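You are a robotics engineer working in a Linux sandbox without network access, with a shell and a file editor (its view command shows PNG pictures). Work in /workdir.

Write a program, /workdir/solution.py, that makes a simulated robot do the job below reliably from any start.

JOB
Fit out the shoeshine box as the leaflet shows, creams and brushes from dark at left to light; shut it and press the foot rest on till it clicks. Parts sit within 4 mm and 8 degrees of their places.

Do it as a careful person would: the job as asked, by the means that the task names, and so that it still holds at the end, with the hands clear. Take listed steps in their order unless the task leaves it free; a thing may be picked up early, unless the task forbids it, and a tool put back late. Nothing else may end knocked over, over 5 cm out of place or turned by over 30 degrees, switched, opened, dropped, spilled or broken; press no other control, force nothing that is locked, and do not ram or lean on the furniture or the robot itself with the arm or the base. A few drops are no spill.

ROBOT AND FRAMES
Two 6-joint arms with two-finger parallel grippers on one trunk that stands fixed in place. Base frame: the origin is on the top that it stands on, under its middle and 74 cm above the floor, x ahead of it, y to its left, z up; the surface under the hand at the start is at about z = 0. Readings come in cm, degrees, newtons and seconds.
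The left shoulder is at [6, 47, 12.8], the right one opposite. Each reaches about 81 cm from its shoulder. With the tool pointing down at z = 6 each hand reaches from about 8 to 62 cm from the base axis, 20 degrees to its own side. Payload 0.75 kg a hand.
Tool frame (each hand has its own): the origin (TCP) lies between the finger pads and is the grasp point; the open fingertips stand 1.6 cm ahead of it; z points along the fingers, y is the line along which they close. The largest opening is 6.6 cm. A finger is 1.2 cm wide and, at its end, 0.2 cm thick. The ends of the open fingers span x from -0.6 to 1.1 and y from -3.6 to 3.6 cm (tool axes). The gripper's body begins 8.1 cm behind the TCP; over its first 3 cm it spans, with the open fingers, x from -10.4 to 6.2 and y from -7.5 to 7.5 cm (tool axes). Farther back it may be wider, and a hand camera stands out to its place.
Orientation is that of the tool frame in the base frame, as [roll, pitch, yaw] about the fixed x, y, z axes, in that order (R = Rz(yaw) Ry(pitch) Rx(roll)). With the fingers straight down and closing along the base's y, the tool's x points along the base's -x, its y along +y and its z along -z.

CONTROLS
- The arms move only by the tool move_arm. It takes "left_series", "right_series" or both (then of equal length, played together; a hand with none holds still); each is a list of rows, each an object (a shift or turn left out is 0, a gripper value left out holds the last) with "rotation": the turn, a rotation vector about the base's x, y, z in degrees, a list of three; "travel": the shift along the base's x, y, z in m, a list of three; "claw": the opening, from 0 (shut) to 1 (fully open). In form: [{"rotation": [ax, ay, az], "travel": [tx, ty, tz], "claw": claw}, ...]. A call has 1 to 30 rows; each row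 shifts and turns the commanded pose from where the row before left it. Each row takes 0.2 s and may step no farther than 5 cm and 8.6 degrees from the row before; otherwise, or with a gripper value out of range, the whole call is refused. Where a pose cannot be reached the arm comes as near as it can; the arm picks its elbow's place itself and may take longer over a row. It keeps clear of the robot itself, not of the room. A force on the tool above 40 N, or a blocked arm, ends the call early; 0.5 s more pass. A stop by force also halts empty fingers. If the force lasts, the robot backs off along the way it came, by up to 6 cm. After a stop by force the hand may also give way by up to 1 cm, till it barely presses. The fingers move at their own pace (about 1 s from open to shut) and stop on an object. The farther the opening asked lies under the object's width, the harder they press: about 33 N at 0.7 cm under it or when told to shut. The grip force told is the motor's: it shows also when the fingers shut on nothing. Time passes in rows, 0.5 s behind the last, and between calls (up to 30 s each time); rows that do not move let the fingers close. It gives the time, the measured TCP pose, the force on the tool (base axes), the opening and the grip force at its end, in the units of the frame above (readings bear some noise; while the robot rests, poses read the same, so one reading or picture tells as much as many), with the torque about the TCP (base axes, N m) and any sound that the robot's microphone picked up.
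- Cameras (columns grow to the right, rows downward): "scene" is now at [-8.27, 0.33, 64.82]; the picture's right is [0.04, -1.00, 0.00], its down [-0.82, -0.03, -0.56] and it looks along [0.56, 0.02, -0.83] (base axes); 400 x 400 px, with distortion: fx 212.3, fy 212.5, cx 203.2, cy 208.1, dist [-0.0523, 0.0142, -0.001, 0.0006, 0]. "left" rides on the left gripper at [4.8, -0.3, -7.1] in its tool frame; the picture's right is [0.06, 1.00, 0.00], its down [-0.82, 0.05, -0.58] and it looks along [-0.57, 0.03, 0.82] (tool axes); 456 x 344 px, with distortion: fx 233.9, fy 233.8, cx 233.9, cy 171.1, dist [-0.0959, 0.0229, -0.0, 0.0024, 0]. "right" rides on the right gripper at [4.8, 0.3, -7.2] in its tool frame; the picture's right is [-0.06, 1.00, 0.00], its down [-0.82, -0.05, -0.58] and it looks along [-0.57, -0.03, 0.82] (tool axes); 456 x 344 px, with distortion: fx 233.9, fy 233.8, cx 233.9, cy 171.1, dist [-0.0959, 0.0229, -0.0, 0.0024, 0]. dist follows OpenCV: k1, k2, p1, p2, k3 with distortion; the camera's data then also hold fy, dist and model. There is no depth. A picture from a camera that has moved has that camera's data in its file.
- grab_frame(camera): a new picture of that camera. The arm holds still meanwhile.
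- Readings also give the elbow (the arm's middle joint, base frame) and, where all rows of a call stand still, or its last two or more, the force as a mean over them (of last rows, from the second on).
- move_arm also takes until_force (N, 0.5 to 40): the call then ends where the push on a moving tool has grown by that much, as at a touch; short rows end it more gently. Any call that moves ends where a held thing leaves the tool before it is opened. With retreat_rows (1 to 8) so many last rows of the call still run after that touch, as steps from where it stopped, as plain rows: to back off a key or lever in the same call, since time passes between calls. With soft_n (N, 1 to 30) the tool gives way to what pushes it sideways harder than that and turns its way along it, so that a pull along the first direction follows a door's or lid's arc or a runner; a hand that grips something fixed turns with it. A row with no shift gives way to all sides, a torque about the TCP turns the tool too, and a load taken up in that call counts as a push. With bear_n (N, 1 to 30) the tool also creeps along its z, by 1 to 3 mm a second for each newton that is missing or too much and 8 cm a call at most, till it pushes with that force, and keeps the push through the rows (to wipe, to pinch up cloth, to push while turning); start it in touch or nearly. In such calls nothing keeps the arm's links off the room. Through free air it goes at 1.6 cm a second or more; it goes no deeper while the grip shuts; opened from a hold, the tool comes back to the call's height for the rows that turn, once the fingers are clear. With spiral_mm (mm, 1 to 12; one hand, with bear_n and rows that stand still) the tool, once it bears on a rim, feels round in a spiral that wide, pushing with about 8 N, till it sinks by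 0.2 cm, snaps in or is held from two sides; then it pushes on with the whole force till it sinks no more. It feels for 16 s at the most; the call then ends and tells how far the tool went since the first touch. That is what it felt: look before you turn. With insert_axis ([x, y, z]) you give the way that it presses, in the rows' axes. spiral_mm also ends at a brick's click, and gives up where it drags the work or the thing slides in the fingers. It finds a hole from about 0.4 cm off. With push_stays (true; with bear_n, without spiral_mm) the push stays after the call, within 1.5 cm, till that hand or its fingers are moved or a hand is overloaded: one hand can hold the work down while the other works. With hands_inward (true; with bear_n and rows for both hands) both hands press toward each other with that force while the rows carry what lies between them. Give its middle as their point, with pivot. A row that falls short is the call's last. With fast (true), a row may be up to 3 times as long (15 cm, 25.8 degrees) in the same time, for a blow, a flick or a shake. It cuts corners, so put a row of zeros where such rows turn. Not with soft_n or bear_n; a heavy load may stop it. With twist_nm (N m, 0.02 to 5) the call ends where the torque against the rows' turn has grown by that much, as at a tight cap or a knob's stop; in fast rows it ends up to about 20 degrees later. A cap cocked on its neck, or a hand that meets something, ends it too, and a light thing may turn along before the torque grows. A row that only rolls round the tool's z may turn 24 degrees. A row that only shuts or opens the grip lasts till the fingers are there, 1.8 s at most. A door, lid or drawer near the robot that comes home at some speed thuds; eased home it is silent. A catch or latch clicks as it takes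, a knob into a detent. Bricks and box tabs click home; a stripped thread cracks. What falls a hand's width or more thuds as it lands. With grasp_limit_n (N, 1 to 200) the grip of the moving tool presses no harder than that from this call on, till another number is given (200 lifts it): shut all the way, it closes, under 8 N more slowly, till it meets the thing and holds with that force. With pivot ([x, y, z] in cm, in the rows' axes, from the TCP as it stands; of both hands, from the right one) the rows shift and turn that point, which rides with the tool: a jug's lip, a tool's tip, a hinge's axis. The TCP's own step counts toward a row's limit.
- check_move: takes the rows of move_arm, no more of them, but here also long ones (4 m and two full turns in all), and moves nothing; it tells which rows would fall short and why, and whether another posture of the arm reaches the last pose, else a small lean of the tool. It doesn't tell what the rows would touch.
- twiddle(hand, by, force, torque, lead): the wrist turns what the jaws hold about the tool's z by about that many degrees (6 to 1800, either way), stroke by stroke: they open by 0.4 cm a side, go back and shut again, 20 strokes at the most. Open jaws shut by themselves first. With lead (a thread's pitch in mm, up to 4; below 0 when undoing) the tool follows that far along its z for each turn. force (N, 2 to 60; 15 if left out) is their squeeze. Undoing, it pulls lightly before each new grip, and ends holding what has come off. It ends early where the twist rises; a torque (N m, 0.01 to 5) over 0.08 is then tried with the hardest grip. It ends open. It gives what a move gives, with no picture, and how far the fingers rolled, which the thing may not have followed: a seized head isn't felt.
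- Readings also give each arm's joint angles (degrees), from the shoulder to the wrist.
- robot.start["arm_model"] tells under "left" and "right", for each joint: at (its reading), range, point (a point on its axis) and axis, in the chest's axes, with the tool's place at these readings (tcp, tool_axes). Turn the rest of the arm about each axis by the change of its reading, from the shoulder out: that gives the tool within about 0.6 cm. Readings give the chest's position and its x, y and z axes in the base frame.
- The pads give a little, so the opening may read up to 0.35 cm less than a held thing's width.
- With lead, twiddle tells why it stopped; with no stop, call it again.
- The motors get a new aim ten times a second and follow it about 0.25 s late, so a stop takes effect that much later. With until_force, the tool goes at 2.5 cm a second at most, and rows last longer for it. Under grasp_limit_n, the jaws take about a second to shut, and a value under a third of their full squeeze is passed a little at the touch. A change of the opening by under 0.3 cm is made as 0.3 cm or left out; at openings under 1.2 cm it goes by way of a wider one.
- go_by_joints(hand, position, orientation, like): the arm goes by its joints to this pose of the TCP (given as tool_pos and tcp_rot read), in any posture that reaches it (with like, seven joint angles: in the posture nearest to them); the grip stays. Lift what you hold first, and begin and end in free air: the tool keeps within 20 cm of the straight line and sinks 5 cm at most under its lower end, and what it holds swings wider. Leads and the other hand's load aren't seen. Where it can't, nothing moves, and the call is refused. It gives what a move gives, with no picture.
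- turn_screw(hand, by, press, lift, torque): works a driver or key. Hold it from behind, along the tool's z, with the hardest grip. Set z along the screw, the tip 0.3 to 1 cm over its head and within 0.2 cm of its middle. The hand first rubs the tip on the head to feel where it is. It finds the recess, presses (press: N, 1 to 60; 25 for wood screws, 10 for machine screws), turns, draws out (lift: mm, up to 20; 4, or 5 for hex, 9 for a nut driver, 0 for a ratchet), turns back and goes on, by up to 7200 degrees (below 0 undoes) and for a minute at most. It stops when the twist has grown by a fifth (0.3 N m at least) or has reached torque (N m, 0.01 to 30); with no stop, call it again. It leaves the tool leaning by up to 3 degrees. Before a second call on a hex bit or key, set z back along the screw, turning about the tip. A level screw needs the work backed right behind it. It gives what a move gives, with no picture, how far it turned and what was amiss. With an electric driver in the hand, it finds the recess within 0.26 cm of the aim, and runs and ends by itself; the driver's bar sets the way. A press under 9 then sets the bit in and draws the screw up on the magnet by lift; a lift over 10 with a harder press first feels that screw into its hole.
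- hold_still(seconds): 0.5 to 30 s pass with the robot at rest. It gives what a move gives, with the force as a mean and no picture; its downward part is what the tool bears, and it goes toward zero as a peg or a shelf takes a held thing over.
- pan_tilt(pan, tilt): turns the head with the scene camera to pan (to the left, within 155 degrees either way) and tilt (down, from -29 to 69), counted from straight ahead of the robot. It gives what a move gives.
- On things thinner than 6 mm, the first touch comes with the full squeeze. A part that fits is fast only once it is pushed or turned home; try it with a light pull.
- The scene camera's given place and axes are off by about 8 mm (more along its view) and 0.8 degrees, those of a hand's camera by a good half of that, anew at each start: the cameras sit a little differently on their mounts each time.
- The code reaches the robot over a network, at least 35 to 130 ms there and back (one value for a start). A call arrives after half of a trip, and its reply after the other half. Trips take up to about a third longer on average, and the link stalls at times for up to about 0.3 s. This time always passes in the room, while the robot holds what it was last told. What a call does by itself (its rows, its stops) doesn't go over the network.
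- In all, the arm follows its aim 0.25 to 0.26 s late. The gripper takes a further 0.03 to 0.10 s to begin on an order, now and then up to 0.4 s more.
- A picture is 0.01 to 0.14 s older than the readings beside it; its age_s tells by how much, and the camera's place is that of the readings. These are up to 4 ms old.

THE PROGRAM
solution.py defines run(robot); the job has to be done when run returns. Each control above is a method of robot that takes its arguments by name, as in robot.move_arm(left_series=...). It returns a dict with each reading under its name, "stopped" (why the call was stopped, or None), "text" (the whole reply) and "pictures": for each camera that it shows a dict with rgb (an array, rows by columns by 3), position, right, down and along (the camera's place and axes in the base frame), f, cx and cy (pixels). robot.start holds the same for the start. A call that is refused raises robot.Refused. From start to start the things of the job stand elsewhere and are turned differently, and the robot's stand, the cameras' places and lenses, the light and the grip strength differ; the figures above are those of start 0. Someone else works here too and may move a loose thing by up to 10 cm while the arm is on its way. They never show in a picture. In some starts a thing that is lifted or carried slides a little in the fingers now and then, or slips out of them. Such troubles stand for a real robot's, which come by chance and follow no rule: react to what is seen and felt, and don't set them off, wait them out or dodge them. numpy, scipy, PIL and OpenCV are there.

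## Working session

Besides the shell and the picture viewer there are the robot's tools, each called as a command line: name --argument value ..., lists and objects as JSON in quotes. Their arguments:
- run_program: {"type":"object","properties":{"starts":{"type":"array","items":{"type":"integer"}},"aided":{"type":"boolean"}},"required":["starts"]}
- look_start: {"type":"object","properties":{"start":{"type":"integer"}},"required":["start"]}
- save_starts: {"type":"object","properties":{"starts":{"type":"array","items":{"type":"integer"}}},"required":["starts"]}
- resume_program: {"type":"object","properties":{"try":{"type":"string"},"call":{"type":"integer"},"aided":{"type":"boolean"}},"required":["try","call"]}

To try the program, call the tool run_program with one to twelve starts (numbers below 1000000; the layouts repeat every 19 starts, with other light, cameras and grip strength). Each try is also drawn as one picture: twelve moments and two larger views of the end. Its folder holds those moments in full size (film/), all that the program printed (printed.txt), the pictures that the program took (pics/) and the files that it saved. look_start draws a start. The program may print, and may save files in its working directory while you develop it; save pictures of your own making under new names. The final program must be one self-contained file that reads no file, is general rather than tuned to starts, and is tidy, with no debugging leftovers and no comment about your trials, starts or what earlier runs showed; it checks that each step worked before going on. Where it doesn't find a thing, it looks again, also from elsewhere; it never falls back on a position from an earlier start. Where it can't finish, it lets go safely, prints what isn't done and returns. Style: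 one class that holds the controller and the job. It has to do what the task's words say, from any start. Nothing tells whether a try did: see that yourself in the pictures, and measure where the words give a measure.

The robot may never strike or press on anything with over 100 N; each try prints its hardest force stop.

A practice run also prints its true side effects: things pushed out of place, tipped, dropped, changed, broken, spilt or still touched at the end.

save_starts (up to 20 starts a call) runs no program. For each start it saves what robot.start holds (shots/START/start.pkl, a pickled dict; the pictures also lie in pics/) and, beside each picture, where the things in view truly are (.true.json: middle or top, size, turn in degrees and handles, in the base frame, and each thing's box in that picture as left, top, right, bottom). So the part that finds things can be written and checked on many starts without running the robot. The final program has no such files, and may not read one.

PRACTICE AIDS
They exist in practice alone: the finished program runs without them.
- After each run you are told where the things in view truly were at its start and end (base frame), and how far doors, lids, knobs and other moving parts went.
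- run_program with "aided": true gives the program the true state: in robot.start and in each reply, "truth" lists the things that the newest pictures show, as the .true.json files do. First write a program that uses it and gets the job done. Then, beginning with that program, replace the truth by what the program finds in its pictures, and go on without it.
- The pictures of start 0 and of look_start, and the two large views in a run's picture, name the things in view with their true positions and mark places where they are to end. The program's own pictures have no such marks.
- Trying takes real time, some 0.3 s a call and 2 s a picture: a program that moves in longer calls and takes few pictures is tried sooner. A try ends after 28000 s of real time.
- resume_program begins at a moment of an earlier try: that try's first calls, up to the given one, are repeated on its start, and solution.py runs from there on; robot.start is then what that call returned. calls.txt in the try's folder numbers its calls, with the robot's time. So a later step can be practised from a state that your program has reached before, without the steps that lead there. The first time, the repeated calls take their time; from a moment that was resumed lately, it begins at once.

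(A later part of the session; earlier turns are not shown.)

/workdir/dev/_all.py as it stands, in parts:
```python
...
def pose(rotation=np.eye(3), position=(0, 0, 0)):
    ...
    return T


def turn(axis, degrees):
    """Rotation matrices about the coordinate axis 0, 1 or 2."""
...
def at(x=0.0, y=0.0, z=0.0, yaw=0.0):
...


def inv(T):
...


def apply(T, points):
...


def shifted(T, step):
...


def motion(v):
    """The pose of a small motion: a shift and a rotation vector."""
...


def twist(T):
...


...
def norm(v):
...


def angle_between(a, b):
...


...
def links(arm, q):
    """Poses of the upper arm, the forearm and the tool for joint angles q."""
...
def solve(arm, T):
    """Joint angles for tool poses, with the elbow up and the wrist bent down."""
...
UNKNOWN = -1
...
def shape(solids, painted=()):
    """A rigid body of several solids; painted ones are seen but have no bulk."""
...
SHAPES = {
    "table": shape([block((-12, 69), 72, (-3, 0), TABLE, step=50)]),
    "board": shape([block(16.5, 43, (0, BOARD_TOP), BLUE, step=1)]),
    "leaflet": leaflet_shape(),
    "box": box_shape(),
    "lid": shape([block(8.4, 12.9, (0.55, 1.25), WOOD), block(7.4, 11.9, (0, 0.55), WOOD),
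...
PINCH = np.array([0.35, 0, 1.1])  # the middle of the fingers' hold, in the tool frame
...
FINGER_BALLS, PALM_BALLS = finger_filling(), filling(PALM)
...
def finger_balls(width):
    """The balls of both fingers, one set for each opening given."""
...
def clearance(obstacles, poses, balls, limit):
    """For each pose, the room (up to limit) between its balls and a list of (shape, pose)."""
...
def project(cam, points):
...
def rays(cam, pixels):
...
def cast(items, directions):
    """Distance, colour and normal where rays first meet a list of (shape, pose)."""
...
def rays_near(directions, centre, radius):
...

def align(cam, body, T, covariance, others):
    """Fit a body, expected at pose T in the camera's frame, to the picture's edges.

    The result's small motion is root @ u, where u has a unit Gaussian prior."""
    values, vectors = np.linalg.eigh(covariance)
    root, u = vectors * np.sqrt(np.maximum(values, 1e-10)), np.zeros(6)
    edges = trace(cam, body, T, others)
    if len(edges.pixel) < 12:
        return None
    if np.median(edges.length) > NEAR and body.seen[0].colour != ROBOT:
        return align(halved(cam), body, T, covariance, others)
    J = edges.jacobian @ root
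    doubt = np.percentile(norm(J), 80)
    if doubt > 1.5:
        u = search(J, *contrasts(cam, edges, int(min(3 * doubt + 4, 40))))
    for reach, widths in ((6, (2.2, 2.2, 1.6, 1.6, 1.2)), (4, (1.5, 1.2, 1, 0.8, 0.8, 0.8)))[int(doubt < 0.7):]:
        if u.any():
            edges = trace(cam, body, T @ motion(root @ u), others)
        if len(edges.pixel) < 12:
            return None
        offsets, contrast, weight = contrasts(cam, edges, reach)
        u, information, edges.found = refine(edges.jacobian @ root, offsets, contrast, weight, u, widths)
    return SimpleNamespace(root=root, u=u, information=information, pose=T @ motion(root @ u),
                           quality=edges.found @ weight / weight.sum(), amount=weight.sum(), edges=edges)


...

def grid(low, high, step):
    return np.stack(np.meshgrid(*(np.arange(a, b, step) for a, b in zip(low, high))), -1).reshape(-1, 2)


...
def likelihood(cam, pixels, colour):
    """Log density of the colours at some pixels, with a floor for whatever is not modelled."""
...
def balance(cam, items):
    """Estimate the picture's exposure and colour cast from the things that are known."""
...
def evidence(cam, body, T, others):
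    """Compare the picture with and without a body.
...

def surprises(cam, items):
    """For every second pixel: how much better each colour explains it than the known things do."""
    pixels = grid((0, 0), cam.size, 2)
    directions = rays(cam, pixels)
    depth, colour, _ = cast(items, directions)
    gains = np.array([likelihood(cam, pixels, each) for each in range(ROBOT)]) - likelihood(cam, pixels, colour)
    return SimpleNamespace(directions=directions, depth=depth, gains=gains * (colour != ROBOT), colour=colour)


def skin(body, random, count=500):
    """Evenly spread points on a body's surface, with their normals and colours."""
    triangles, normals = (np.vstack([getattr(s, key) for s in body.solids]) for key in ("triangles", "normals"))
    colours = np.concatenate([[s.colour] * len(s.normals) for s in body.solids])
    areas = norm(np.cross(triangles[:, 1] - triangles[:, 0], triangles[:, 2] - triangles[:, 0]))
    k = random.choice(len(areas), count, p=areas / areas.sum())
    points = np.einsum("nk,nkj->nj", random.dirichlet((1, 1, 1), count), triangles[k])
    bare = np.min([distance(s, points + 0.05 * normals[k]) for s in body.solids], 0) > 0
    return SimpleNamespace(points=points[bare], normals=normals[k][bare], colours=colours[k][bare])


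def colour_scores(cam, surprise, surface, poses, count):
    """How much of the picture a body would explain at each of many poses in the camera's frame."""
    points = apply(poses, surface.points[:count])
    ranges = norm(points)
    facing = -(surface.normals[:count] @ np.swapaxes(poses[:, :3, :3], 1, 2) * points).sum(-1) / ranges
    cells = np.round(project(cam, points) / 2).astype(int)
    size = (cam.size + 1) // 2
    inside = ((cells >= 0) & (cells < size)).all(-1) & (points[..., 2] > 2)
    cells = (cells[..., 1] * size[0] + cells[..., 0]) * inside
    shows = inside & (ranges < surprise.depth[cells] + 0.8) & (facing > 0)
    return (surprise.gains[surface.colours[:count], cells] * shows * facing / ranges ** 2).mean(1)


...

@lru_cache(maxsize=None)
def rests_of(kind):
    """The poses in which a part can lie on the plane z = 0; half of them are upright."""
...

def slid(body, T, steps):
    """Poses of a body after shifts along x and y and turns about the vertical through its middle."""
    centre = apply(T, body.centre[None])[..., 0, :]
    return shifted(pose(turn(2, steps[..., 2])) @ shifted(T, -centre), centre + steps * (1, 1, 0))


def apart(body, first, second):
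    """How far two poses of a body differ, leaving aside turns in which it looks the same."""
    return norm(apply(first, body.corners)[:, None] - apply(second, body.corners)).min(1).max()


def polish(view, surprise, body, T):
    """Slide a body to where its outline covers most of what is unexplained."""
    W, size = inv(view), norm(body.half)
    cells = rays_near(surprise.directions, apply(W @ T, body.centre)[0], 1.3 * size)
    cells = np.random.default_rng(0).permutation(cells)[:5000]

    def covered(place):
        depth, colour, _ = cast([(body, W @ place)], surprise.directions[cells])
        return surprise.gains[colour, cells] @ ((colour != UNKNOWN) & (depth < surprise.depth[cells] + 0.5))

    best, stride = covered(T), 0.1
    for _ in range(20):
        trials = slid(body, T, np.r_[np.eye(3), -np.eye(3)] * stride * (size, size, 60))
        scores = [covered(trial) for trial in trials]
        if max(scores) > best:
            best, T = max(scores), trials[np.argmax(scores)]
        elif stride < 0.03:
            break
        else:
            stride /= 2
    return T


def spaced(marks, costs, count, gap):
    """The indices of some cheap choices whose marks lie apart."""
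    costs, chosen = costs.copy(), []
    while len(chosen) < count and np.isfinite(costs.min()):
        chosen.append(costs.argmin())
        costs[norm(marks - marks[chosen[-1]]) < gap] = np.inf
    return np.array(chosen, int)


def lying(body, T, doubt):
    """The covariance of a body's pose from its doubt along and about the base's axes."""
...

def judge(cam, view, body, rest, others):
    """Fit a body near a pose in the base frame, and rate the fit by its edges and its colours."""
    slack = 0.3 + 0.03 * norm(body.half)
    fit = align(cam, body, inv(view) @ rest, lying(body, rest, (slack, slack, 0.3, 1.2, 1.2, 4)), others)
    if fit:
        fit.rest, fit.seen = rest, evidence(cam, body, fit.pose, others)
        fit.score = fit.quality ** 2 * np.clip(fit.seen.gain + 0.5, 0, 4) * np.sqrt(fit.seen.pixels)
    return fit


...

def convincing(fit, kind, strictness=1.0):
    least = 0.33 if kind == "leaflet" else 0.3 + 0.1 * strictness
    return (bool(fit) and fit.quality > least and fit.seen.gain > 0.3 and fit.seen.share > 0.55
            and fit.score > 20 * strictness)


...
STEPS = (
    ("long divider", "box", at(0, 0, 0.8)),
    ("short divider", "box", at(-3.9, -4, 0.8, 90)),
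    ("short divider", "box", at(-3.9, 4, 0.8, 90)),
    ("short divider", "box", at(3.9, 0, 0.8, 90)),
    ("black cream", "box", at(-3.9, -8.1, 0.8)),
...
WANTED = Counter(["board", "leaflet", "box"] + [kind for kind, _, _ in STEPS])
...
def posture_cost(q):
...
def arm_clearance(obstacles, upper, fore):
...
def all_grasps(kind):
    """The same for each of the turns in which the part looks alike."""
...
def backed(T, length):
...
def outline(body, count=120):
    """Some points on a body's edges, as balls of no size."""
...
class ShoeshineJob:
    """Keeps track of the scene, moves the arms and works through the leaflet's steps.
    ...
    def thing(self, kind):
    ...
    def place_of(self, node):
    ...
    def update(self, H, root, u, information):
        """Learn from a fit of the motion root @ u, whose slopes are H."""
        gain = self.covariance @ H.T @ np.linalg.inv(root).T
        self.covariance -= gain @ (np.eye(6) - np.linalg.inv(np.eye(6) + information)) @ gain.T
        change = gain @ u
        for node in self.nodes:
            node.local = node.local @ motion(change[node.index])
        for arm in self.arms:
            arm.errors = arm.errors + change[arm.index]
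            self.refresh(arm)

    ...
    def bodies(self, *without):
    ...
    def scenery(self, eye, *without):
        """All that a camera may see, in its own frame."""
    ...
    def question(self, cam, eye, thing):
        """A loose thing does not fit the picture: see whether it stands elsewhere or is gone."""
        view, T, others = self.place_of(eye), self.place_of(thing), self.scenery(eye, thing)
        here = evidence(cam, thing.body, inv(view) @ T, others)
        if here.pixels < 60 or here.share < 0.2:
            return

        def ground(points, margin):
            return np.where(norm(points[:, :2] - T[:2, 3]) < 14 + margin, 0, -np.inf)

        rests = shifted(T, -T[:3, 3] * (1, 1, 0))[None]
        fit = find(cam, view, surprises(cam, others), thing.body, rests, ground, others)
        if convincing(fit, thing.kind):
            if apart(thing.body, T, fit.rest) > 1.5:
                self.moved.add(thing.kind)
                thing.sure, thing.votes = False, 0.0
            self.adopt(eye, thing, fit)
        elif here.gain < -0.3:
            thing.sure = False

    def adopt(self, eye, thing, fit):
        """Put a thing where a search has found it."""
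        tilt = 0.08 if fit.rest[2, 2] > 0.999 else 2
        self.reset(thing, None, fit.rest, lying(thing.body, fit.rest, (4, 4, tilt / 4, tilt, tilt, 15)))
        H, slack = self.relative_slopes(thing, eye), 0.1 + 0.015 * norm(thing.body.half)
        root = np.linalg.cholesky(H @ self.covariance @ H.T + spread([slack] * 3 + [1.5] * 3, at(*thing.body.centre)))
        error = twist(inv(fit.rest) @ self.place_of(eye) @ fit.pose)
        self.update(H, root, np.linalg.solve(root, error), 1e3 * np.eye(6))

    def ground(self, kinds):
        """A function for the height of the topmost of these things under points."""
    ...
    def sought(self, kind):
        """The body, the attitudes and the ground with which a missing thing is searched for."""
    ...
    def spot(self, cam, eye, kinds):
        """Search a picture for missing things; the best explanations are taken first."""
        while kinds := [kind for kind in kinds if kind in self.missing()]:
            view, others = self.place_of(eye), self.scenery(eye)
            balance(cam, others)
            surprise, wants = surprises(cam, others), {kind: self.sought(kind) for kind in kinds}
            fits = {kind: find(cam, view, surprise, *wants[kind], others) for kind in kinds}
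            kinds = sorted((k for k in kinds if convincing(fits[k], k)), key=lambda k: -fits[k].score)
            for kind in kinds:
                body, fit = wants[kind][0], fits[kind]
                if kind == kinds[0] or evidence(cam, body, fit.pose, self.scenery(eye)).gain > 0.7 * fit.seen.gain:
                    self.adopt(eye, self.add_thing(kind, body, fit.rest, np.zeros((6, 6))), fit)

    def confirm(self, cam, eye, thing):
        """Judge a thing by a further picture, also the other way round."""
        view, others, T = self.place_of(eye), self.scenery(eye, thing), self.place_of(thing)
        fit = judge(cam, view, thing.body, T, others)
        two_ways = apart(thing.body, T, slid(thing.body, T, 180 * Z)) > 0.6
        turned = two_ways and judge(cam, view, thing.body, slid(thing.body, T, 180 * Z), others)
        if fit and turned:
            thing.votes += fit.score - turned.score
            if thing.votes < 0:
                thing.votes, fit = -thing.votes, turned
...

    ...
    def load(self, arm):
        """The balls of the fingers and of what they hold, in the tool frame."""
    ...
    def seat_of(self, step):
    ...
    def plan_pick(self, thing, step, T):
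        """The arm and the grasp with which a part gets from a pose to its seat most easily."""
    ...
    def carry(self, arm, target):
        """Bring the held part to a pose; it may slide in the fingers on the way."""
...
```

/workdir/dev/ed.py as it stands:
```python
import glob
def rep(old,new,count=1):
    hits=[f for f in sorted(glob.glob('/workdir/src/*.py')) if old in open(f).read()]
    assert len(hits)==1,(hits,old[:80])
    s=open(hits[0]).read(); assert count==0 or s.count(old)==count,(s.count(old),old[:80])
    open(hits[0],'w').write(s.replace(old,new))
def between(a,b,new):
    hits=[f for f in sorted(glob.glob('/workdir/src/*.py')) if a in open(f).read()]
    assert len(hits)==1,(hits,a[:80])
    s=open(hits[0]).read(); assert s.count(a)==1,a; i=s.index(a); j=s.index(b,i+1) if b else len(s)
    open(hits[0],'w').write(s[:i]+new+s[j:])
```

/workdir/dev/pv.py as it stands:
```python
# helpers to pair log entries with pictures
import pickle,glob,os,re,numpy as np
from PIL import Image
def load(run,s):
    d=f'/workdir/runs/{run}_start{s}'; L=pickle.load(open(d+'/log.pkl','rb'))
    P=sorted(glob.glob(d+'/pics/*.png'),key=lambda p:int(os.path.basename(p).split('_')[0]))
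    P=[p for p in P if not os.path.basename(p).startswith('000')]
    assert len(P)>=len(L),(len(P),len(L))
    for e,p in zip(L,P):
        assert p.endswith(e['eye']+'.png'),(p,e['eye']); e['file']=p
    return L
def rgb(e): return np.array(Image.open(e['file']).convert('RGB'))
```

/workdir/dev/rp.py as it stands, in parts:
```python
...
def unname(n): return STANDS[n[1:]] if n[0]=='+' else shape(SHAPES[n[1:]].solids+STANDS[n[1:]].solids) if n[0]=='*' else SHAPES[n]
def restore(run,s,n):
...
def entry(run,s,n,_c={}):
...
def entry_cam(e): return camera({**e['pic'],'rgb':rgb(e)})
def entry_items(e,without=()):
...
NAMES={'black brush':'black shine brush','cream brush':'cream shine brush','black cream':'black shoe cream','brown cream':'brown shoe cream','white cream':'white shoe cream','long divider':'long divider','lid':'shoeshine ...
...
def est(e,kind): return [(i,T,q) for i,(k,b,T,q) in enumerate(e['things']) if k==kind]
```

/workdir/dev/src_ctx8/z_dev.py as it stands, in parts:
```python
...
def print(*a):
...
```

```bash
cd /workdir/dev && python3 - <<'E'
from rp import *
job=restore('019',41,sorted(int(f.split('ckpt')[1][:-4]) for f in glob.glob('../runs/019_start41/ckpt*'))[11]); job.setbacks=0
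t=job.thing('black brush'); arm=job.arms[1]; tb=all_grasps(t.kind); T0=job.seat_of(7); ob=job.bodies(t)
tools=T0@tb.poses; P=apply(tools,PINCH[None])[:,0]
for a,r in ((0,0),(-6,.4),(-6,.7),(-10,.3),(-16,0),(-16,.3)):
    T=shifted(pose(turn(1,a),r*Z)@shifted(tools,-P),P); q=solve(arm,T); ok=np.isfinite(posture_cost(q))
    f=clearance(ob,T,finger_balls(tb.widths+.6),2); p=clearance(ob,T,PALM_BALLS,3); ar=arm_clearance(ob,*links(arm,q)[:2])
    ok2=ok&(p>.7)&(ar>1); ok3=ok2&np.isfinite(posture_cost(solve(arm,backed(T,6))))&np.isfinite(posture_cost(solve(arm,shifted(T,8.8*Z))))
    k=np.argmax(np.where(ok2,f,-9))
    print(a,r,'posture',ok.sum(),'palm+arm',ok2.sum(),'stations',ok3.sum(),'best finger room %.2f'%f[k],'%.2f'%np.where(ok3,f,-9).max(),q[k].round(),T[k,:3,2].round(2))
E
```

```text
0 0 posture 414 palm+arm 114 stations 84 best finger room -0.67 -0.67 [ 38.  51.  42.   8.  80. 128.] [ 0.01  0.17 -0.98]
-6 0.4 posture 426 palm+arm 136 stations 104 best finger room -0.03 -0.15 [ 40.  49.  44.  -4.  81. -48.] [ 0.11 -0.   -0.99]
-6 0.7 posture 428 palm+arm 144 stations 116 best finger room -0.00 -0.03 [ 40.  49.  44.  -4.  82. -48.] [ 0.11 -0.   -0.99]
-10 0.3 posture 430 palm+arm 146 stations 118 best finger room -0.06 -0.07 [ 44.  57.  31.  -7.  85. 136.] [ 0.18 -0.   -0.98]
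-16 0 posture 432 palm+arm 148 stations 120 best finger room -0.55 -0.55 [ 43.  43.  60.   5.  51. -52.] [ 0.27  0.34 -0.9 ]
-16 0.3 posture 440 palm+arm 148 stations 120 best finger room -0.37 -0.37 [ 47.  56.  33. -12.  80. -41.] [ 0.28 -0.   -0.96]
```

```bash
cd /workdir/dev && for d in 018_start18 018_start19 018_start27 019_start18 019_start32; do echo "== $d"; grep -B7 -A1 "slipped" ../runs/$d/dev.txt | sed 's/  */ /g; s/\[ /[/g' | cut -c1-210; done 2>&1 | grep -v "^ look" | head -70
```

```text
== 018_start18
 holds 39 right width 0.55 miss [0.03 -0.16 -0.06 -4.32 0.12 -2.27]
 way 0.86 p[0. -9.7 3.6] z[0. 0.87 -0.5 ] cam[0. -0.5 -0.9] -> p[0. 6.5 3.2] z[0. -0.34 -0.94] cam[0. 0.9 -0.3] at [42. 9. 15. 4. -9. 7.]
 !! 42 move_arm stopped in row 5 (right hand): the held thing left the tool; the commanded pose is now the measured one stopped in row 5 (right hand): the held thing left the tool; the commanded pose is now the
 forget 42 long divider [64.3 -1.1 13.3 2.1 -6.8 -4.2]
## Setback: the long divider has slipped out of the fingers
 at take_in < send < drive < travel < carry < hand_over < deliver < do_step < work
--
 plan right 5.78 p[48.8 5.5 17.1] z[-0.13 0.99 0.07] cam[0.2 0.1 -1. ] [36. 54. 56. 105. 65. -123.]
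 holds 136 right width 0.48 miss [0.13 0.91 1.36 -3.96 -0.03 -1.1 ]
 !! 140 move_arm stopped in row 5 (left hand): the arm was blocked; the commanded pose is now the measured one stopped in row 5 (left hand): the arm was blocked; the commanded pose is now the measured one [[0.4
 forget 140 short divider [48.4 11.2 13.5 -34. -11.5 2.8]
## Setback: the short divider has slipped out of the fingers
 at take_in < send < drive < travel < park < hand_over < deliver < do_step < work
== 018_start19
 !! 220 move_arm stopped in row 3 (left hand): the force on the tool passed its limit at 44 N (the readings are from after the stop); the commanded pose is now the measured one stopped in row 3 (left hand): the
## Setback: the left arm was stopped: stopped in row 3 (left hand): the force on the tool passed its limit at 44 N (the readings are from after the stop); the commanded pose is now the measured one
 at send < nudge < take_hold < hand_over < deliver < do_step < work
RECOVER 220
 !! 224 go_by_joints stopped (left hand): the arm was blocked; the commanded pose is now the measured one heard: thud | stopped (left hand): the arm was blocked; the commanded pose is now the measured one [[-0.
 forget 224 short divider [50.6 3.1 18.5 7.8 -20.3 172.2]
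## Setback: the short divider has slipped out of the fingers
 at take_in < anchor < travel < park < recover < work
== 018_start27
 plan left 4.66 p[63.2 41.1 4. ] z[0. -0.77 -0.64] cam[0. -0.6 0.8] [9. 58. 45. -49. 89. -74.]
 holds 414 left width 3.91 miss [-0.04 -0.01 0.03 0.07 0.16 0.1 ]
 !! 415 move_arm stopped in row 6 (left hand): the held thing left the tool; the commanded pose is now the measured one stopped in row 6 (left hand): the held thing left the tool; the commanded pose is now the 
 forget 415 black brush [63. 37.1 4.3 -0.2 -0.5 0.3]
## Setback: the black brush has slipped out of the fingers
 at take_in < send < drive < lift < pick_up < do_step < work
== 019_start18
 holds 506 left width 5.11 miss [0.08 0.05 0.07 0.16 0.05 -0.15]
 put left [0. 0. 0.3 0. 0. 0. ] p[47.4 1.9 14.9] z[0.01 -0.86 -0.51] cam[-0. 0.5 -0.9] [-34. 33. 76. -66. 51. 91.]
 !! 509 move_arm stopped in row 8 (left hand): the held thing left the tool; the commanded pose is now the measured one stopped in row 8 (left hand): the held thing left the tool; the commanded pose is now the 
 forget 509 foot rest [60.9 15.2 16.6 -1.3 -9.1 -0.1]
## Setback: the foot rest has slipped out of the fingers
 at take_in < send < drive < travel < carry < line_up < deliver < do_step < work
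== 019_start32
 glide 678 [0.05 -0.12 3.48 0.16 0.15 0.29] F [0.6, 0.0, 2.3] 2.15
 nudge 679 [-0.04 0.03 3.18 0.18 0.15 0.18] F [1.0, -1.1, 2.4] 2.15
 wiggle 680 [0.1 -0.05 2.47 -0.24 -0.28 -0.23] F [0.6, 0.3, 1.0] 2.15
 !! 683 move_arm stopped in row 3 (left hand): the held thing left the tool; the commanded pose is now the measured one stopped in row 3 (left hand): the held thing left the tool; the commanded pose is now the 
 forget 683 dauber [43.6 14.4 3.2 2.1 0.4 -0.6]
## Setback: the dauber has slipped out of the fingers
 at take_in < send < wiggle < feel_in < work_in < deliver < do_step < work
```

```bash
cd /workdir/dev && python3 sum.py 018 27 415 9999 | grep -v -E "^ (look|glide|nudge|anchor| at)" | head -24 | cut -c1-150; echo; python3 sum.py 018 18 42 100 | grep -v -E "^ (look|glide|nudge|anchor|wiggle| at)" | head -20| cut -c1-150; python3 - <<'E'
from rp import *
for s,n,names in ((27,420,('black shine brush','round dauber','cream shine brush')),(18,46,('long divider',)),(18,146,('short divider',)),(19,230,('short divider',))):
    seen={}
    for e in load('018',s):
        if n<=e['n']<=n+25:
            for t in e['truth'] or []:
                if t['name'] in names: seen[str((t['name'],t['centre'],t['yaw'],t['tilt']))]=1
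    print(s,*seen,sep='\n  ')
E
```

```text
 !! 415 move_arm stopped in row 6 (left hand): the held thing left the tool; the commanded pose is now the measured one stopped in row 6 (left hand): 
 forget 415 black brush [63. 37.1 4.3 -.2 -.5 .3] 
## Setback: the black brush has slipped out of the fingers 
 at take_in < send < drive < lift < pick_up < do_step < work 
RECOVER 415 
 adopt 421 left black brush [64.9 38.3 2.2 .6 -80.5 .6] q.59 g2.8 sh1.00 sc68 
STEP 7 black brush call 423 clock 762.2 cpu 101 
 plan left 8.81 p[63.4 39.1 3.2] z[.01 -.87 -.5] cam[-.2 .5 -.9] [9. 62. 45. -59. 89. 98.] 
 !! 433 move_arm stopped in row 4 (left hand): the force on the tool passed its limit at 41 N (the readings are from after the stop); the commanded po
## Setback: the left arm was stopped: stopped in row 4 (left hand): the force on the tool passed its limit at 41 N (the readings are fr
 at send < nudge < take_hold < pick_up < do_step < work 
RECOVER 433 
STEP 7 black brush call 437 clock 790.3 cpu 106 
 plan left 8.84 p[62.9 41.8 3.5] z[-0. -.75 -.66] cam[-.2 .6 -.7] [10. 58. 45. -48. 89. 94.] 
 adopt 441 left cream brush [54. 36.8 .9 .2 0. 179.6] q.49 g2.8 sh.99 sc64 
## Setback: not where it was: cream brush dauber lid 
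 at check_scene < take_hold < pick_up < do_step < work 
RECOVER 441 
 !! 446 move_arm None left hand out of reach approached as far as the arm can: row 11 (row 11: joint 6 at its end (1 is at the shoulder); short by .7 
## Setback: the left arm was stopped: out of reach 
 at send < drive < travel < go_and_see < take_stock < recover < work 
RECOVER 446 
STEP 7 black brush call 451 clock 823.7 cpu 115 
 plan left 8.75 p[62.3 41.7 3.4] z[.04 -.85 -.52] cam[-.2 .5 -.8] [12. 58. 52. -58. 88. 100.] 

 !! 42 move_arm stopped in row 5 (right hand): the held thing left the tool; the commanded pose is now the measured one stopped in row 5 (right hand):
 forget 42 long divider [64.3 -1.1 13.3 2.1 -6.8 -4.2] 
## Setback: the long divider has slipped out of the fingers 
 at take_in < send < drive < travel < carry < hand_over < deliver < do_step < work 
RECOVER 42 
 adopt 48 right long divider [64. -1.3 .9 -0. -0. -4.6] q.54 g2.5 sh.98 sc65 
STEP 0 long divider call 55 clock 121.9 cpu 19 
 plan right 4.44 p[63.2 -12.3 4.6] z[.07 .86 -.5] cam[-0. -.5 -.9] [17. 62. 41. 63. 65. -91.] 
 holds 64 right width .48 miss [-.05 .08 -.04 .23 .21 -.48] 
 way 1.02 p[-0. -11.3 3.6] z[0. .87 -.49] cam[-0. -.5 -.9] -> p[-0. 7.2 2.9] z[0. -.34 -.94] cam[0. -.9 .3] at [49. 9. 15. 4. -9. 7.] 
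 plan left 1.02 p[47.3 16.6 18.6] z[.19 -.26 -.95] cam[.1 -1. .3] [-34. 19. 75. -7. 69. -127.] 
 holds 78 left width .48 miss [-.06 -.11 -.01 .78 .7 -.19] 
 put left [0. 0. .1 0. 0. 0.] p[47.3 6.3 4.7] z[-0. -.33 -.94] cam[-0. -.9 .3] [-39. 42. 62. -17. 64. -123.] 
27
  ('black shine brush', [62.9, 38.1, 2.6], 90.0, 0)
  ('cream shine brush', [56.0, 37.5, 2.6], 90.0, 0)
  ('round dauber', [56.5, 21.0, 5.5], 90.0, 0)
  ('round dauber', [56.5, 27.0, 5.5], 90.0, 0)
  ('black shine brush', [62.7, 38.1, 2.8], 90.0, 8)
  ('black shine brush', [63.0, 38.1, 2.6], 90.0, 0)
18
  ('long divider', [63.8, -0.8, 2.9], 85.0, 0)
  ('long divider', [63.6, -0.7, 5.2], 86.0, 2)
  ('long divider', [48.0, 9.8, 17.2], 97.0, 10)
  ('long divider', [48.0, 9.8, 17.2], 96.0, 10)
18
  ('short divider', [39.0, 21.0, 2.9], 90.0, 0)
  ('short divider', [51.0, 19.3, 4.1], 111.0, 90)
  ('short divider', [39.0, 31.0, 2.9], 90.0, 0)
19
  ('short divider', [39.0, 21.0, 2.9], 90.0, 0)
  ('short divider', [50.9, 3.2, 2.0], 43.0, 90)
  ('short divider', [39.0, 31.0, 2.9], 90.0, 0)
  ('short divider', [50.9, 3.2, 2.0], 35.0, 90)
  ('short divider', [38.9, 31.1, 6.2], 91.0, 0)
  ('short divider', [48.4, 6.6, 16.6], -7.0, 20)
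```

```bash
cd /workdir/dev
cat > mc.py <<'E'
# pickability of fallen parts: mc.py N STEPS
from rp import *
N=int(sys.argv[1]); rng=np.random.default_rng(1)
ck=sorted(int(f.split('ckpt')[1][:-4]) for f in glob.glob('../runs/019_start40/ckpt*'))
for step in map(int,sys.argv[2:]):
    job=[j for j in (restore('019',40,n) for n in ck) if j.done==set(range(step))][0]; job.setbacks=0
    kind=STEPS[step][0]; t=[t for t in job.things if t.kind==kind and t.step is None][0]; home=apply(job.place_of(t),t.body.centre)[0]
    out=[]; t0=time.time()
    while len(out)<N:
        R=rests_of(kind); T=at(yaw=rng.uniform(0,360) if rng.random()<.5 else twist(job.place_of(t))[5]+rng.normal()*15)@R[rng.integers(len(R)//2)]
        c=home+rng.uniform(0,.4)*(np.array([47,0,0])-home)+rng.normal(size=3)*3.5; T=shifted(T,(c-apply(T,t.body.centre)[0])*(1,1,0)); h=job.ground(('table','board','box','lid'))(c[None],0)[0]
        if not np.isfinite(h): continue
        T=shifted(T,(h+.02)*Z)
        if clearance(job.bodies(t),T,outline(t.body,400),1)<-.05: continue
        p=job.plan_pick(t,step,T); out.append('(%.0f,%.0f,%.1f t%.0f) %.0f'%(*c[:2],h,angle_between(T[:3,2],Z),p.cost))
    print(kind,'ok %d/%d'%(sum('inf' not in o for o in out),N),round(time.time()-t0),'s fails:',*[o[:-4] for o in out if 'inf' in o],flush=True)
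E
(python3 mc.py 12 0 1 4 7 9 > /tmp/a.txt & python3 mc.py 12 5 8 10 11 13 > /tmp/b.txt; wait; cat /tmp/a.txt /tmp/b.txt)
```

```text
long divider ok 10/12 8 s fails: (60,2,0.9 t180) (61,-2,0.9 t0)
short divider ok 12/12 15 s fails:
black cream ok 12/12 23 s fails:
black brush ok 11/12 20 s fails: (66,37,0.9 t81)
lid ok 4/12 3 s fails: (54,-26,2.1 t152) (56,-23,2.1 t180) (52,-28,2.1 t152) (54,-28,2.1 t180) (45,-25,2.1 t152) (48,-28,2.1 t152) (47,-26,2.1 t152) (51,-26,2.1 t152)
brown cream ok 12/12 21 s fails:
cream brush ok 12/12 23 s fails:
foot rest ok 7/12 4 s fails: (63,20,0.9 t90) (58,12,0.9 t0) (60,18,0.9 t90) (60,14,0.9 t175) (65,22,0.9 t175)
dauber ok 12/12 17 s fails:
shoe horn ok 12/12 5 s fails:
```

```bash
cd /workdir/dev && python3 - <<'E'
from ed import *
between('''def surprises(cam, items):''','''def skin(''','''def sight(cam, view, others):
    """A picture taken from a pose, with what is known to be in it, in the camera's frame.

    For every second pixel it tells how much better each colour explains it than the known things do."""
    balance(cam, others)
    pixels = grid((0, 0), cam.size, 2)
    directions = rays(cam, pixels)
    depth, colour, _ = cast(others, directions)
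    gains = np.array([likelihood(cam, pixels, each) for each in range(ROBOT)]) - likelihood(cam, pixels, colour)
    return SimpleNamespace(cam=cam, view=view, others=others, directions=directions, depth=depth,
                           gains=gains * (colour != ROBOT))


''')
between('''def colour_scores(''','''@lru_cache(maxsize=None)
def rests_of''','''def colour_scores(seen, surface, poses, count):
    """How much of a picture a body would explain at each of many poses."""
    poses = inv(seen.view) @ poses
    points = apply(poses, surface.points[:count])
    ranges = norm(points)
    facing = -(surface.normals[:count] @ np.swapaxes(poses[:, :3, :3], 1, 2) * points).sum(-1) / ranges
    cells = np.round(project(seen.cam, points) / 2).astype(int)
    size = (seen.cam.size + 1) // 2
    inside = ((cells >= 0) & (cells < size)).all(-1) & (points[..., 2] > 2)
    cells = (cells[..., 1] * size[0] + cells[..., 0]) * inside
    shows = inside & (ranges < seen.depth[cells] + 0.8) & (facing > 0)
    return (seen.gains[surface.colours[:count], cells] * shows * facing / ranges ** 2).mean(1)


def guesses(seen, surface, attitudes_of, ground, random):
    """Random poses that put a body where the picture has its colours; it lies on z = 0, as if on the ground."""
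    eye, directions = seen.view[:3, 3], seen.directions @ seen.view[:3, :3].T
    floors = ground(eye + seen.depth[:, None] * directions, 6)
    weights = np.maximum(seen.gains - 1, 0)[surface.colours[:30]].mean(0) * np.isfinite(floors) + 1e-12
    seeds = random.choice(len(weights), 5000, p=weights / weights.sum())
    poses = pose(turn(2, random.uniform(0, 360, len(seeds)))) @ random.choice(attitudes_of, len(seeds))
    anchors = apply(poses, random.choice(surface.points, (len(seeds), 1)))[:, 0]
    reach = (anchors[:, 2] + np.maximum(floors[seeds], 0) - eye[2]) / np.minimum(directions[seeds, 2], -0.05)
    return shifted(poses, (eye + reach[:, None] * directions[seeds] - anchors) * (1, 1, 0))


def candidates(sights, body, rests, ground, count, free=False):
    """The likeliest poses of a body in some attitudes on the ground; if free, it may lean in any way."""
    random, size = np.random.default_rng(0), norm(body.half)
    surface = skin(body, random)
    poses = np.vstack([guesses(seen, surface, rests, ground, random) for seen in sights])
    for stride, samples, kept in np.repeat(ROUNDS, [1 + 2 * free] * 4 + [1], 0):
        centres = apply(poses, body.centre[None])[:, 0]
        floors = ground(centres, 0)
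        laid = shifted(poses, np.maximum(floors, 0)[:, None] * Z)
        costs = -sum(colour_scores(seen, surface, laid, int(samples)) for seen in sights)
        marks = np.c_[centres, 0.3 * np.abs(poses[:, :3, :3] @ body.half)]
        best = spaced(marks, np.where(np.isfinite(floors) & (costs < 0), costs, np.inf), max(kept, count), 0.3 * size)
        if not stride or not len(best):
            return laid[best[:count]]
        steps = random.normal(size=(30, len(best), 6)) * stride * (np.arange(30) > 0)[:, None, None]
        poses = displaced(body, poses[best], steps * (size, size, size * free, 80 * free, 80 * free, 80))


''')
between('''def slid(body, T, steps):''','''def apart(''','''def displaced(body, T, steps):
    """The poses of a body after shifts and turns about its middle, given in the base's axes."""
    centre = apply(T, body.centre[None])[..., 0, :]
    turns = Rotation.from_rotvec(steps[..., 3:].reshape(-1, 3), degrees=True).as_matrix()
    turned = pose(turns.reshape(*steps.shape[:-1], 3, 3)) @ shifted(T, -centre)
    return shifted(turned, centre + steps[..., :3]).reshape(-1, 4, 4)


def turned_round(body, T):
    return displaced(body, T, np.array([0, 0, 0, 0, 0, 180]))[0]


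''')
between('''def polish(''','''def spaced(''','''def polish(seen, body, T):
    """Slide a body to where its outline covers most of what is unexplained."""
    W, size = inv(seen.view), norm(body.half)
    cells = rays_near(seen.directions, apply(W @ T, body.centre)[0], 1.3 * size)
    cells = np.random.default_rng(0).permutation(cells)[:5000]

    def covered(place):
        depth, colour, _ = cast([(body, W @ place)], seen.directions[cells])
        return seen.gains[colour, cells] @ ((colour != UNKNOWN) & (depth < seen.depth[cells] + 0.5))

    best, stride, ways = covered(T), 0.1, np.diag([size, size, 0, 0, 0, 60])[[0, 1, 5]]
    for _ in range(20):
        trials = displaced(body, T, np.r_[ways, -ways] * stride)
        scores = [covered(trial) for trial in trials]
        if max(scores) > best:
            best, T = max(scores), trials[np.argmax(scores)]
        elif stride < 0.03:
            break
        else:
            stride /= 2
    return T


''')
between('''def judge(cam, view''','''def convincing(''','''def judge(seen, body, rest, doubt=None):
    """Fit a body near a pose in the base frame, and rate the fit by its edges and its colours."""
    slack = 0.3 + 0.03 * norm(body.half)
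    covariance = lying(body, rest, doubt or (slack, slack, 0.3, 1.2, 1.2, 4))
    fit = align(seen.cam, body, inv(seen.view) @ rest, covariance, seen.others)
    if fit:
        fit.rest, fit.place, fit.seen = rest, seen.view @ fit.pose, evidence(seen.cam, body, fit.pose, seen.others)
        fit.score = fit.quality ** 2 * np.clip(fit.seen.gain + 0.5, 0, 4) * np.sqrt(fit.seen.pixels)
    return fit


def find(seen, body, rests, ground):
    """The best fit of a body that rests somewhere in a picture, tried both ways round."""
    fits, size = [], norm(body.half)
    for rank, T in enumerate(candidates([seen], body, rests, ground, 3)):
        for rest in (T, turned_round(body, T)):
            fits.append(judge(seen, body, polish(seen, body, rest) if size > 20 or not rank else rest))
    return max(filter(None, fits), key=lambda fit: fit.score, default=None)


def judge_together(sights, body, T, free):
    """Fit a body near a pose to several pictures, and rate it by all of them."""
    doubt = np.array((0.4, 0.4, 0.4, 5, 5, 5) if free else (0.4, 0.4, 0.02, 0.2, 0.2, 5))
    blur = (0.08, 0.08, 0.08, 0.5, 0.5, 0.5)
    for share in (1, 0.5):
        covariance = lying(body, T, share * doubt)
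        for seen in sights:
            fit = align(seen.cam, body, inv(seen.view) @ T, covariance + lying(body, T, blur), seen.others)
            if fit and fit.quality > 0.25:
                step, covariance = learnt(covariance, np.eye(6), fit.root, fit.u, fit.information)
                T = T @ motion(step)
    fits = [fit for seen in sights if (fit := judge(seen, body, T, blur)) and fit.seen.pixels > 40]
    good = [fit for fit in fits if fit.quality > 0.38 and fit.seen.gain > 0.3 and fit.seen.share > 0.3]
    prior = 0.85 if free else 1.1 if T[2, 2] > 0.99 else 1
    return SimpleNamespace(rest=T, place=T, free=free, fits=fits, score=prior * sum(fit.score for fit in fits),
                           sure=len(good) > 1 and sum(fit.score for fit in good) > 30)


def find_together(sights, body, rests, ground):
    """The fits of a body that may have fallen to several pictures, the best first."""
    leans = Rotation.random(300, random_state=0).as_matrix()
    leans = pose(leans, np.outer(np.linspace(0, 3, 300) - (leans[:, 2] @ body.corners.T).min(1), Z))
    fits = []
    for free, starts in ((False, rests), (True, leans))[:1 + (len(rests) > 1)]:
        for T in candidates(sights, body, starts, ground, 4, free):
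            flips = at(*body.centre) @ pose([np.eye(3), *(turn(k, 180) for k in range(3))]) @ at(*-body.centre)
            twins = T @ flips if free else [T, turned_round(body, T)]
            fits += [judge_together(sights, body, twin, free) for k, twin in enumerate(twins)
                     if all(apart(body, twin, other) > 0.4 for other in twins[:k])]
    return sorted(fits, key=lambda fit: -fit.score)


''')
rep('''def grid(low''','''# The rounds of a search: the stride as a share of the body's size, the samples on it, the poses kept.
ROUNDS = ((0.16, 60, 40), (0.09, 100, 24), (0.05, 150, 12), (0.025, 250, 6), (0, 400, 1))


def grid(low''')
rep('''def align(cam''','''def learnt(covariance, H, root, u, information):
    """The change of a state and its new covariance after a fit of the motion root @ u, whose slopes are H."""
    gain = covariance @ H.T @ np.linalg.inv(root).T
    return gain @ u, covariance - gain @ (np.eye(6) - np.linalg.inv(np.eye(6) + information)) @ gain.T


def align(cam''')
between('''        """Learn from a fit of the motion root''','''        for node in self.nodes:''','''        change, self.covariance = learnt(self.covariance, H, root, u, information)
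''')
rep("find(cam, view, surprises(cam, others), thing.body, rests, ground, others)","find(sight(cam, view, others), thing.body, rests, ground)")
rep("error = twist(inv(fit.rest) @ self.place_of(eye) @ fit.pose)","error = twist(inv(fit.rest) @ fit.place)")
rep('''            view, others = self.place_of(eye), self.scenery(eye)
            balance(cam, others)
            surprise, wants = surprises(cam, others), {kind: self.sought(kind) for kind in kinds}
            fits = {kind: find(cam, view, surprise, *wants[kind], others) for kind in kinds}
''','''            seen = sight(cam, self.place_of(eye), self.scenery(eye))
            wants = {kind: self.sought(kind) for kind in kinds}
            fits = {kind: find(seen, *wants[kind]) for kind in kinds}
''')
rep('''        view, others, T = self.place_of(eye), self.scenery(eye, thing), self.place_of(thing)
        fit = judge(cam, view, thing.body, T, others)
        two_ways = apart(thing.body, T, slid(thing.body, T, 180 * Z)) > 0.6
        turned = two_ways and judge(cam, view, thing.body, slid(thing.body, T, 180 * Z), others)
''','''        seen = SimpleNamespace(cam=cam, view=self.place_of(eye), others=self.scenery(eye, thing))
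        T = self.place_of(thing)
        fit, two_ways = judge(seen, thing.body, T), apart(thing.body, T, turned_round(thing.body, T)) > 0.6
        turned = two_ways and judge(seen, thing.body, turned_round(thing.body, T))
''')
E
cat > w1.py <<'E'
# w1.py RUN START kind N1,N2,N3 : multi-view search offline
from rp import *
def sights_of(run,s,kind,ns,drop=None):
    S=[]
    for n in ns:
        e=entry(run,s,n); last=e
        wo=[i for i,T,q in est(e,kind) if drop is None and WANTED[kind]==1 or drop is not None and norm(T[:2,3]-drop[:2])<5]
        S.append(sight(entry_cam(e),e['C'],entry_items(e,wo)))
    job=SimpleNamespace(things=[SimpleNamespace(kind=k,body=unname(b),T=T) for k,b,T,q in last['things'] if k!=kind],place_of=lambda t:t.T)
    return S,ShoeshineJob.ground(job,('table','board','box','lid'))
def show(f,kind): return '%s c%s yaw%.0f tilt%.0f sc%.0f %s %s'%('free' if f.free else 'rest',apply(f.rest,SHAPES[kind].centre)[0].round(1),np.degrees(np.arctan2(f.rest[1,1],f.rest[0,1])),angle_between(f.rest[:3,2],Z),f.score,f.sure,' '.join('q%.2f/g%.1f/s%.1f'%(x.quality,x.seen.gain,x.seen.share) for x in f.fits))
if __name__=='__main__':
    run,s,kind=sys.argv[1],int(sys.argv[2]),sys.argv[3]; ns=list(map(int,sys.argv[4].split(',')))
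    tr=[t for t in entry(run,s,ns[-1])['truth'] if t['name']==NAMES[kind]]; print([(t['centre'],t['yaw'],t['tilt']) for t in tr])
    t0=time.time(); S,g=sights_of(run,s,kind,ns,np.array(eval(sys.argv[5])) if len(sys.argv)>5 else None); F=find_together(S,SHAPES[kind],rests_of(kind),g)
    for f in F[:5]: print('  ',show(f,kind))
    print(len(F),'fits',round(time.time()-t0,1),'s')
E
for d in "018_start27 415 430" "018_start18 140 175" "018_start19 224 240" "019_start18 509 525" "019_start32 683 695"; do set -- $d; echo $1 $(awk -v a=$2 -v b=$3 '/^  look/{if($2>a&&$2<b) printf "%s%s ",$2,substr($3,1,1)}' ../runs/$1/dev.txt); done
```

```text
018_start27 418s 421l 423l 426s 427l 429l
018_start18 145s 149l 151l 153l 155l 157l 159l 163r 166l 168l 171r 174l
018_start19 229s 232l 234l 236l
019_start18 513s 516l 518l 521s 522l 524l
019_start32 689s 692l 694l
```

```bash
cd /workdir/dev && ls w1.py && python3 w1.py 018 27 "black brush" 421,423; python3 w1.py 018 18 "short divider" 149,151,153 "(51,19)"; python3 w1.py 018 19 "short divider" 232,234,236 "(51,3)"; python3 w1.py 019 18 "foot rest" 516,518; python3 w1.py 019 32 dauber 692,694 "(44,14)"
```

```text
w1.py
[([62.9, 38.1, 2.6], 90.0, 0)]
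   free c[63.3 38.1  2.2] yaw-90 tilt5 sc146 True q0.66/g2.9/s0.9 q0.65/g3.0/s1.0
   free c[62.9 38.2  2.7] yaw85 tilt167 sc120 True q0.60/g2.8/s1.0 q0.60/g2.8/s1.0
   rest c[63.1 38.1  2.6] yaw-90 tilt180 sc98 True q0.47/g2.7/s1.0 q0.54/g2.7/s1.0
   rest c[63.1 38.3  2.6] yaw90 tilt180 sc90 True q0.48/g2.7/s1.0 q0.49/g2.7/s1.0
   free c[61.1 38.8  4.5] yaw-116 tilt155 sc32 False q0.34/g2.4/s1.0 q0.31/g1.8/s1.0
13 fits 1.6 s
[([39.0, 21.0, 2.9], 90.0, 0), ([51.0, 19.3, 4.1], 111.0, 90), ([39.0, 31.0, 2.9], 90.0, 0)]
   free c[51.3 19.1  4.2] yaw-68 tilt90 sc72 True q0.52/g2.9/s0.7 q0.59/g1.6/s0.9 q0.59/g2.4/s0.9
   rest c[52.4 19.4  2.9] yaw49 tilt0 sc13 False q0.24/g1.8/s0.6 q0.12/g-0.5/s0.7 q0.27/g2.5/s1.0
   free c[50.1 20.6  1.9] yaw112 tilt66 sc10 False q0.39/g1.6/s0.4 q0.20/g1.1/s0.2 q0.12/g1.9/s0.4
   rest c[50.9 20.7  1.2] yaw111 tilt90 sc9 False q0.29/g1.9/s0.4 q0.13/g-0.8/s0.1 q0.22/g1.9/s0.4
   free c[52.  19.8  4.6] yaw28 tilt139 sc9 False q0.29/g2.2/s0.6 q0.21/g-0.1/s0.9 q0.18/g1.7/s0.9
8 fits 2.0 s
[([39.0, 21.0, 2.9], 90.0, 0), ([50.9, 3.2, 2.0], 43.0, 90), ([39.0, 31.0, 2.9], 90.0, 0)]
   rest c[51.1  3.1  2. ] yaw120 tilt90 sc128 True q0.88/g3.1/s0.4 q0.82/g3.2/s0.9
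   rest c[51.   3.2  2. ] yaw120 tilt90 sc127 True q0.88/g3.1/s0.4 q0.82/g3.2/s0.9
   rest c[51.2  2.9  2. ] yaw-60 tilt90 sc110 True q0.86/g3.0/s0.4 q0.73/g3.1/s0.9
   free c[50.1  4.7  2.2] yaw127 tilt74 sc61 True q0.59/g2.7/s0.3 q0.66/g3.2/s0.6
   free c[65.4 34.4  6.9] yaw106 tilt48 sc24 False q0.16/g-0.7/s0.2 q0.66/g0.4/s0.5 q0.36/g1.5/s1.0
8 fits 1.8 s
[([64.3, 28.9, 2.3], 90.0, 0)]
   rest c[64.6 28.8  2.2] yaw91 tilt0 sc176 True q0.57/g2.9/s0.8 q0.62/g2.9/s1.0
   free c[64.5 28.9  2.5] yaw76 tilt56 sc95 True q0.49/g2.8/s0.8 q0.53/g2.8/s0.9
   free c[64.5 28.8  1.9] yaw86 tilt15 sc82 True q0.47/g2.7/s0.9 q0.45/g2.9/s1.0
   free c[64.6 28.9  1.9] yaw86 tilt157 sc56 False q0.40/g2.8/s0.9 q0.35/g2.8/s1.0
   rest c[64.6 28.6  2.2] yaw-90 tilt0 sc51 False q0.30/g2.9/s0.8 q0.34/g2.8/s1.0
24 fits 2.3 s
[([42.6, 37.3, 2.0], 124.0, 84), ([56.5, 27.0, 5.5], 90.0, 0)]
   rest c[42.8 37.1  1.9] yaw-158 tilt84 sc33 False q0.58/g2.5/s0.6 q0.42/g-0.0/s0.8
   free c[42.4 36.   1.8] yaw164 tilt166 sc20 False q0.59/g2.5/s0.5 q0.09/g-1.6/s0.5
   free c[42.2 36.9  4.6] yaw-33 tilt11 sc19 False q0.56/g2.8/s0.4 q0.05/g-3.2/s0.9
   free c[41.6 37.8  4.4] yaw146 tilt165 sc3 False q0.18/g1.0/s0.4 q0.41/g0.0/s0.7
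   free c[39.3 10.9 14.2] yaw-143 tilt133 sc1 False q0.16/g0.3/s1.0
16 fits 1.7 s
```

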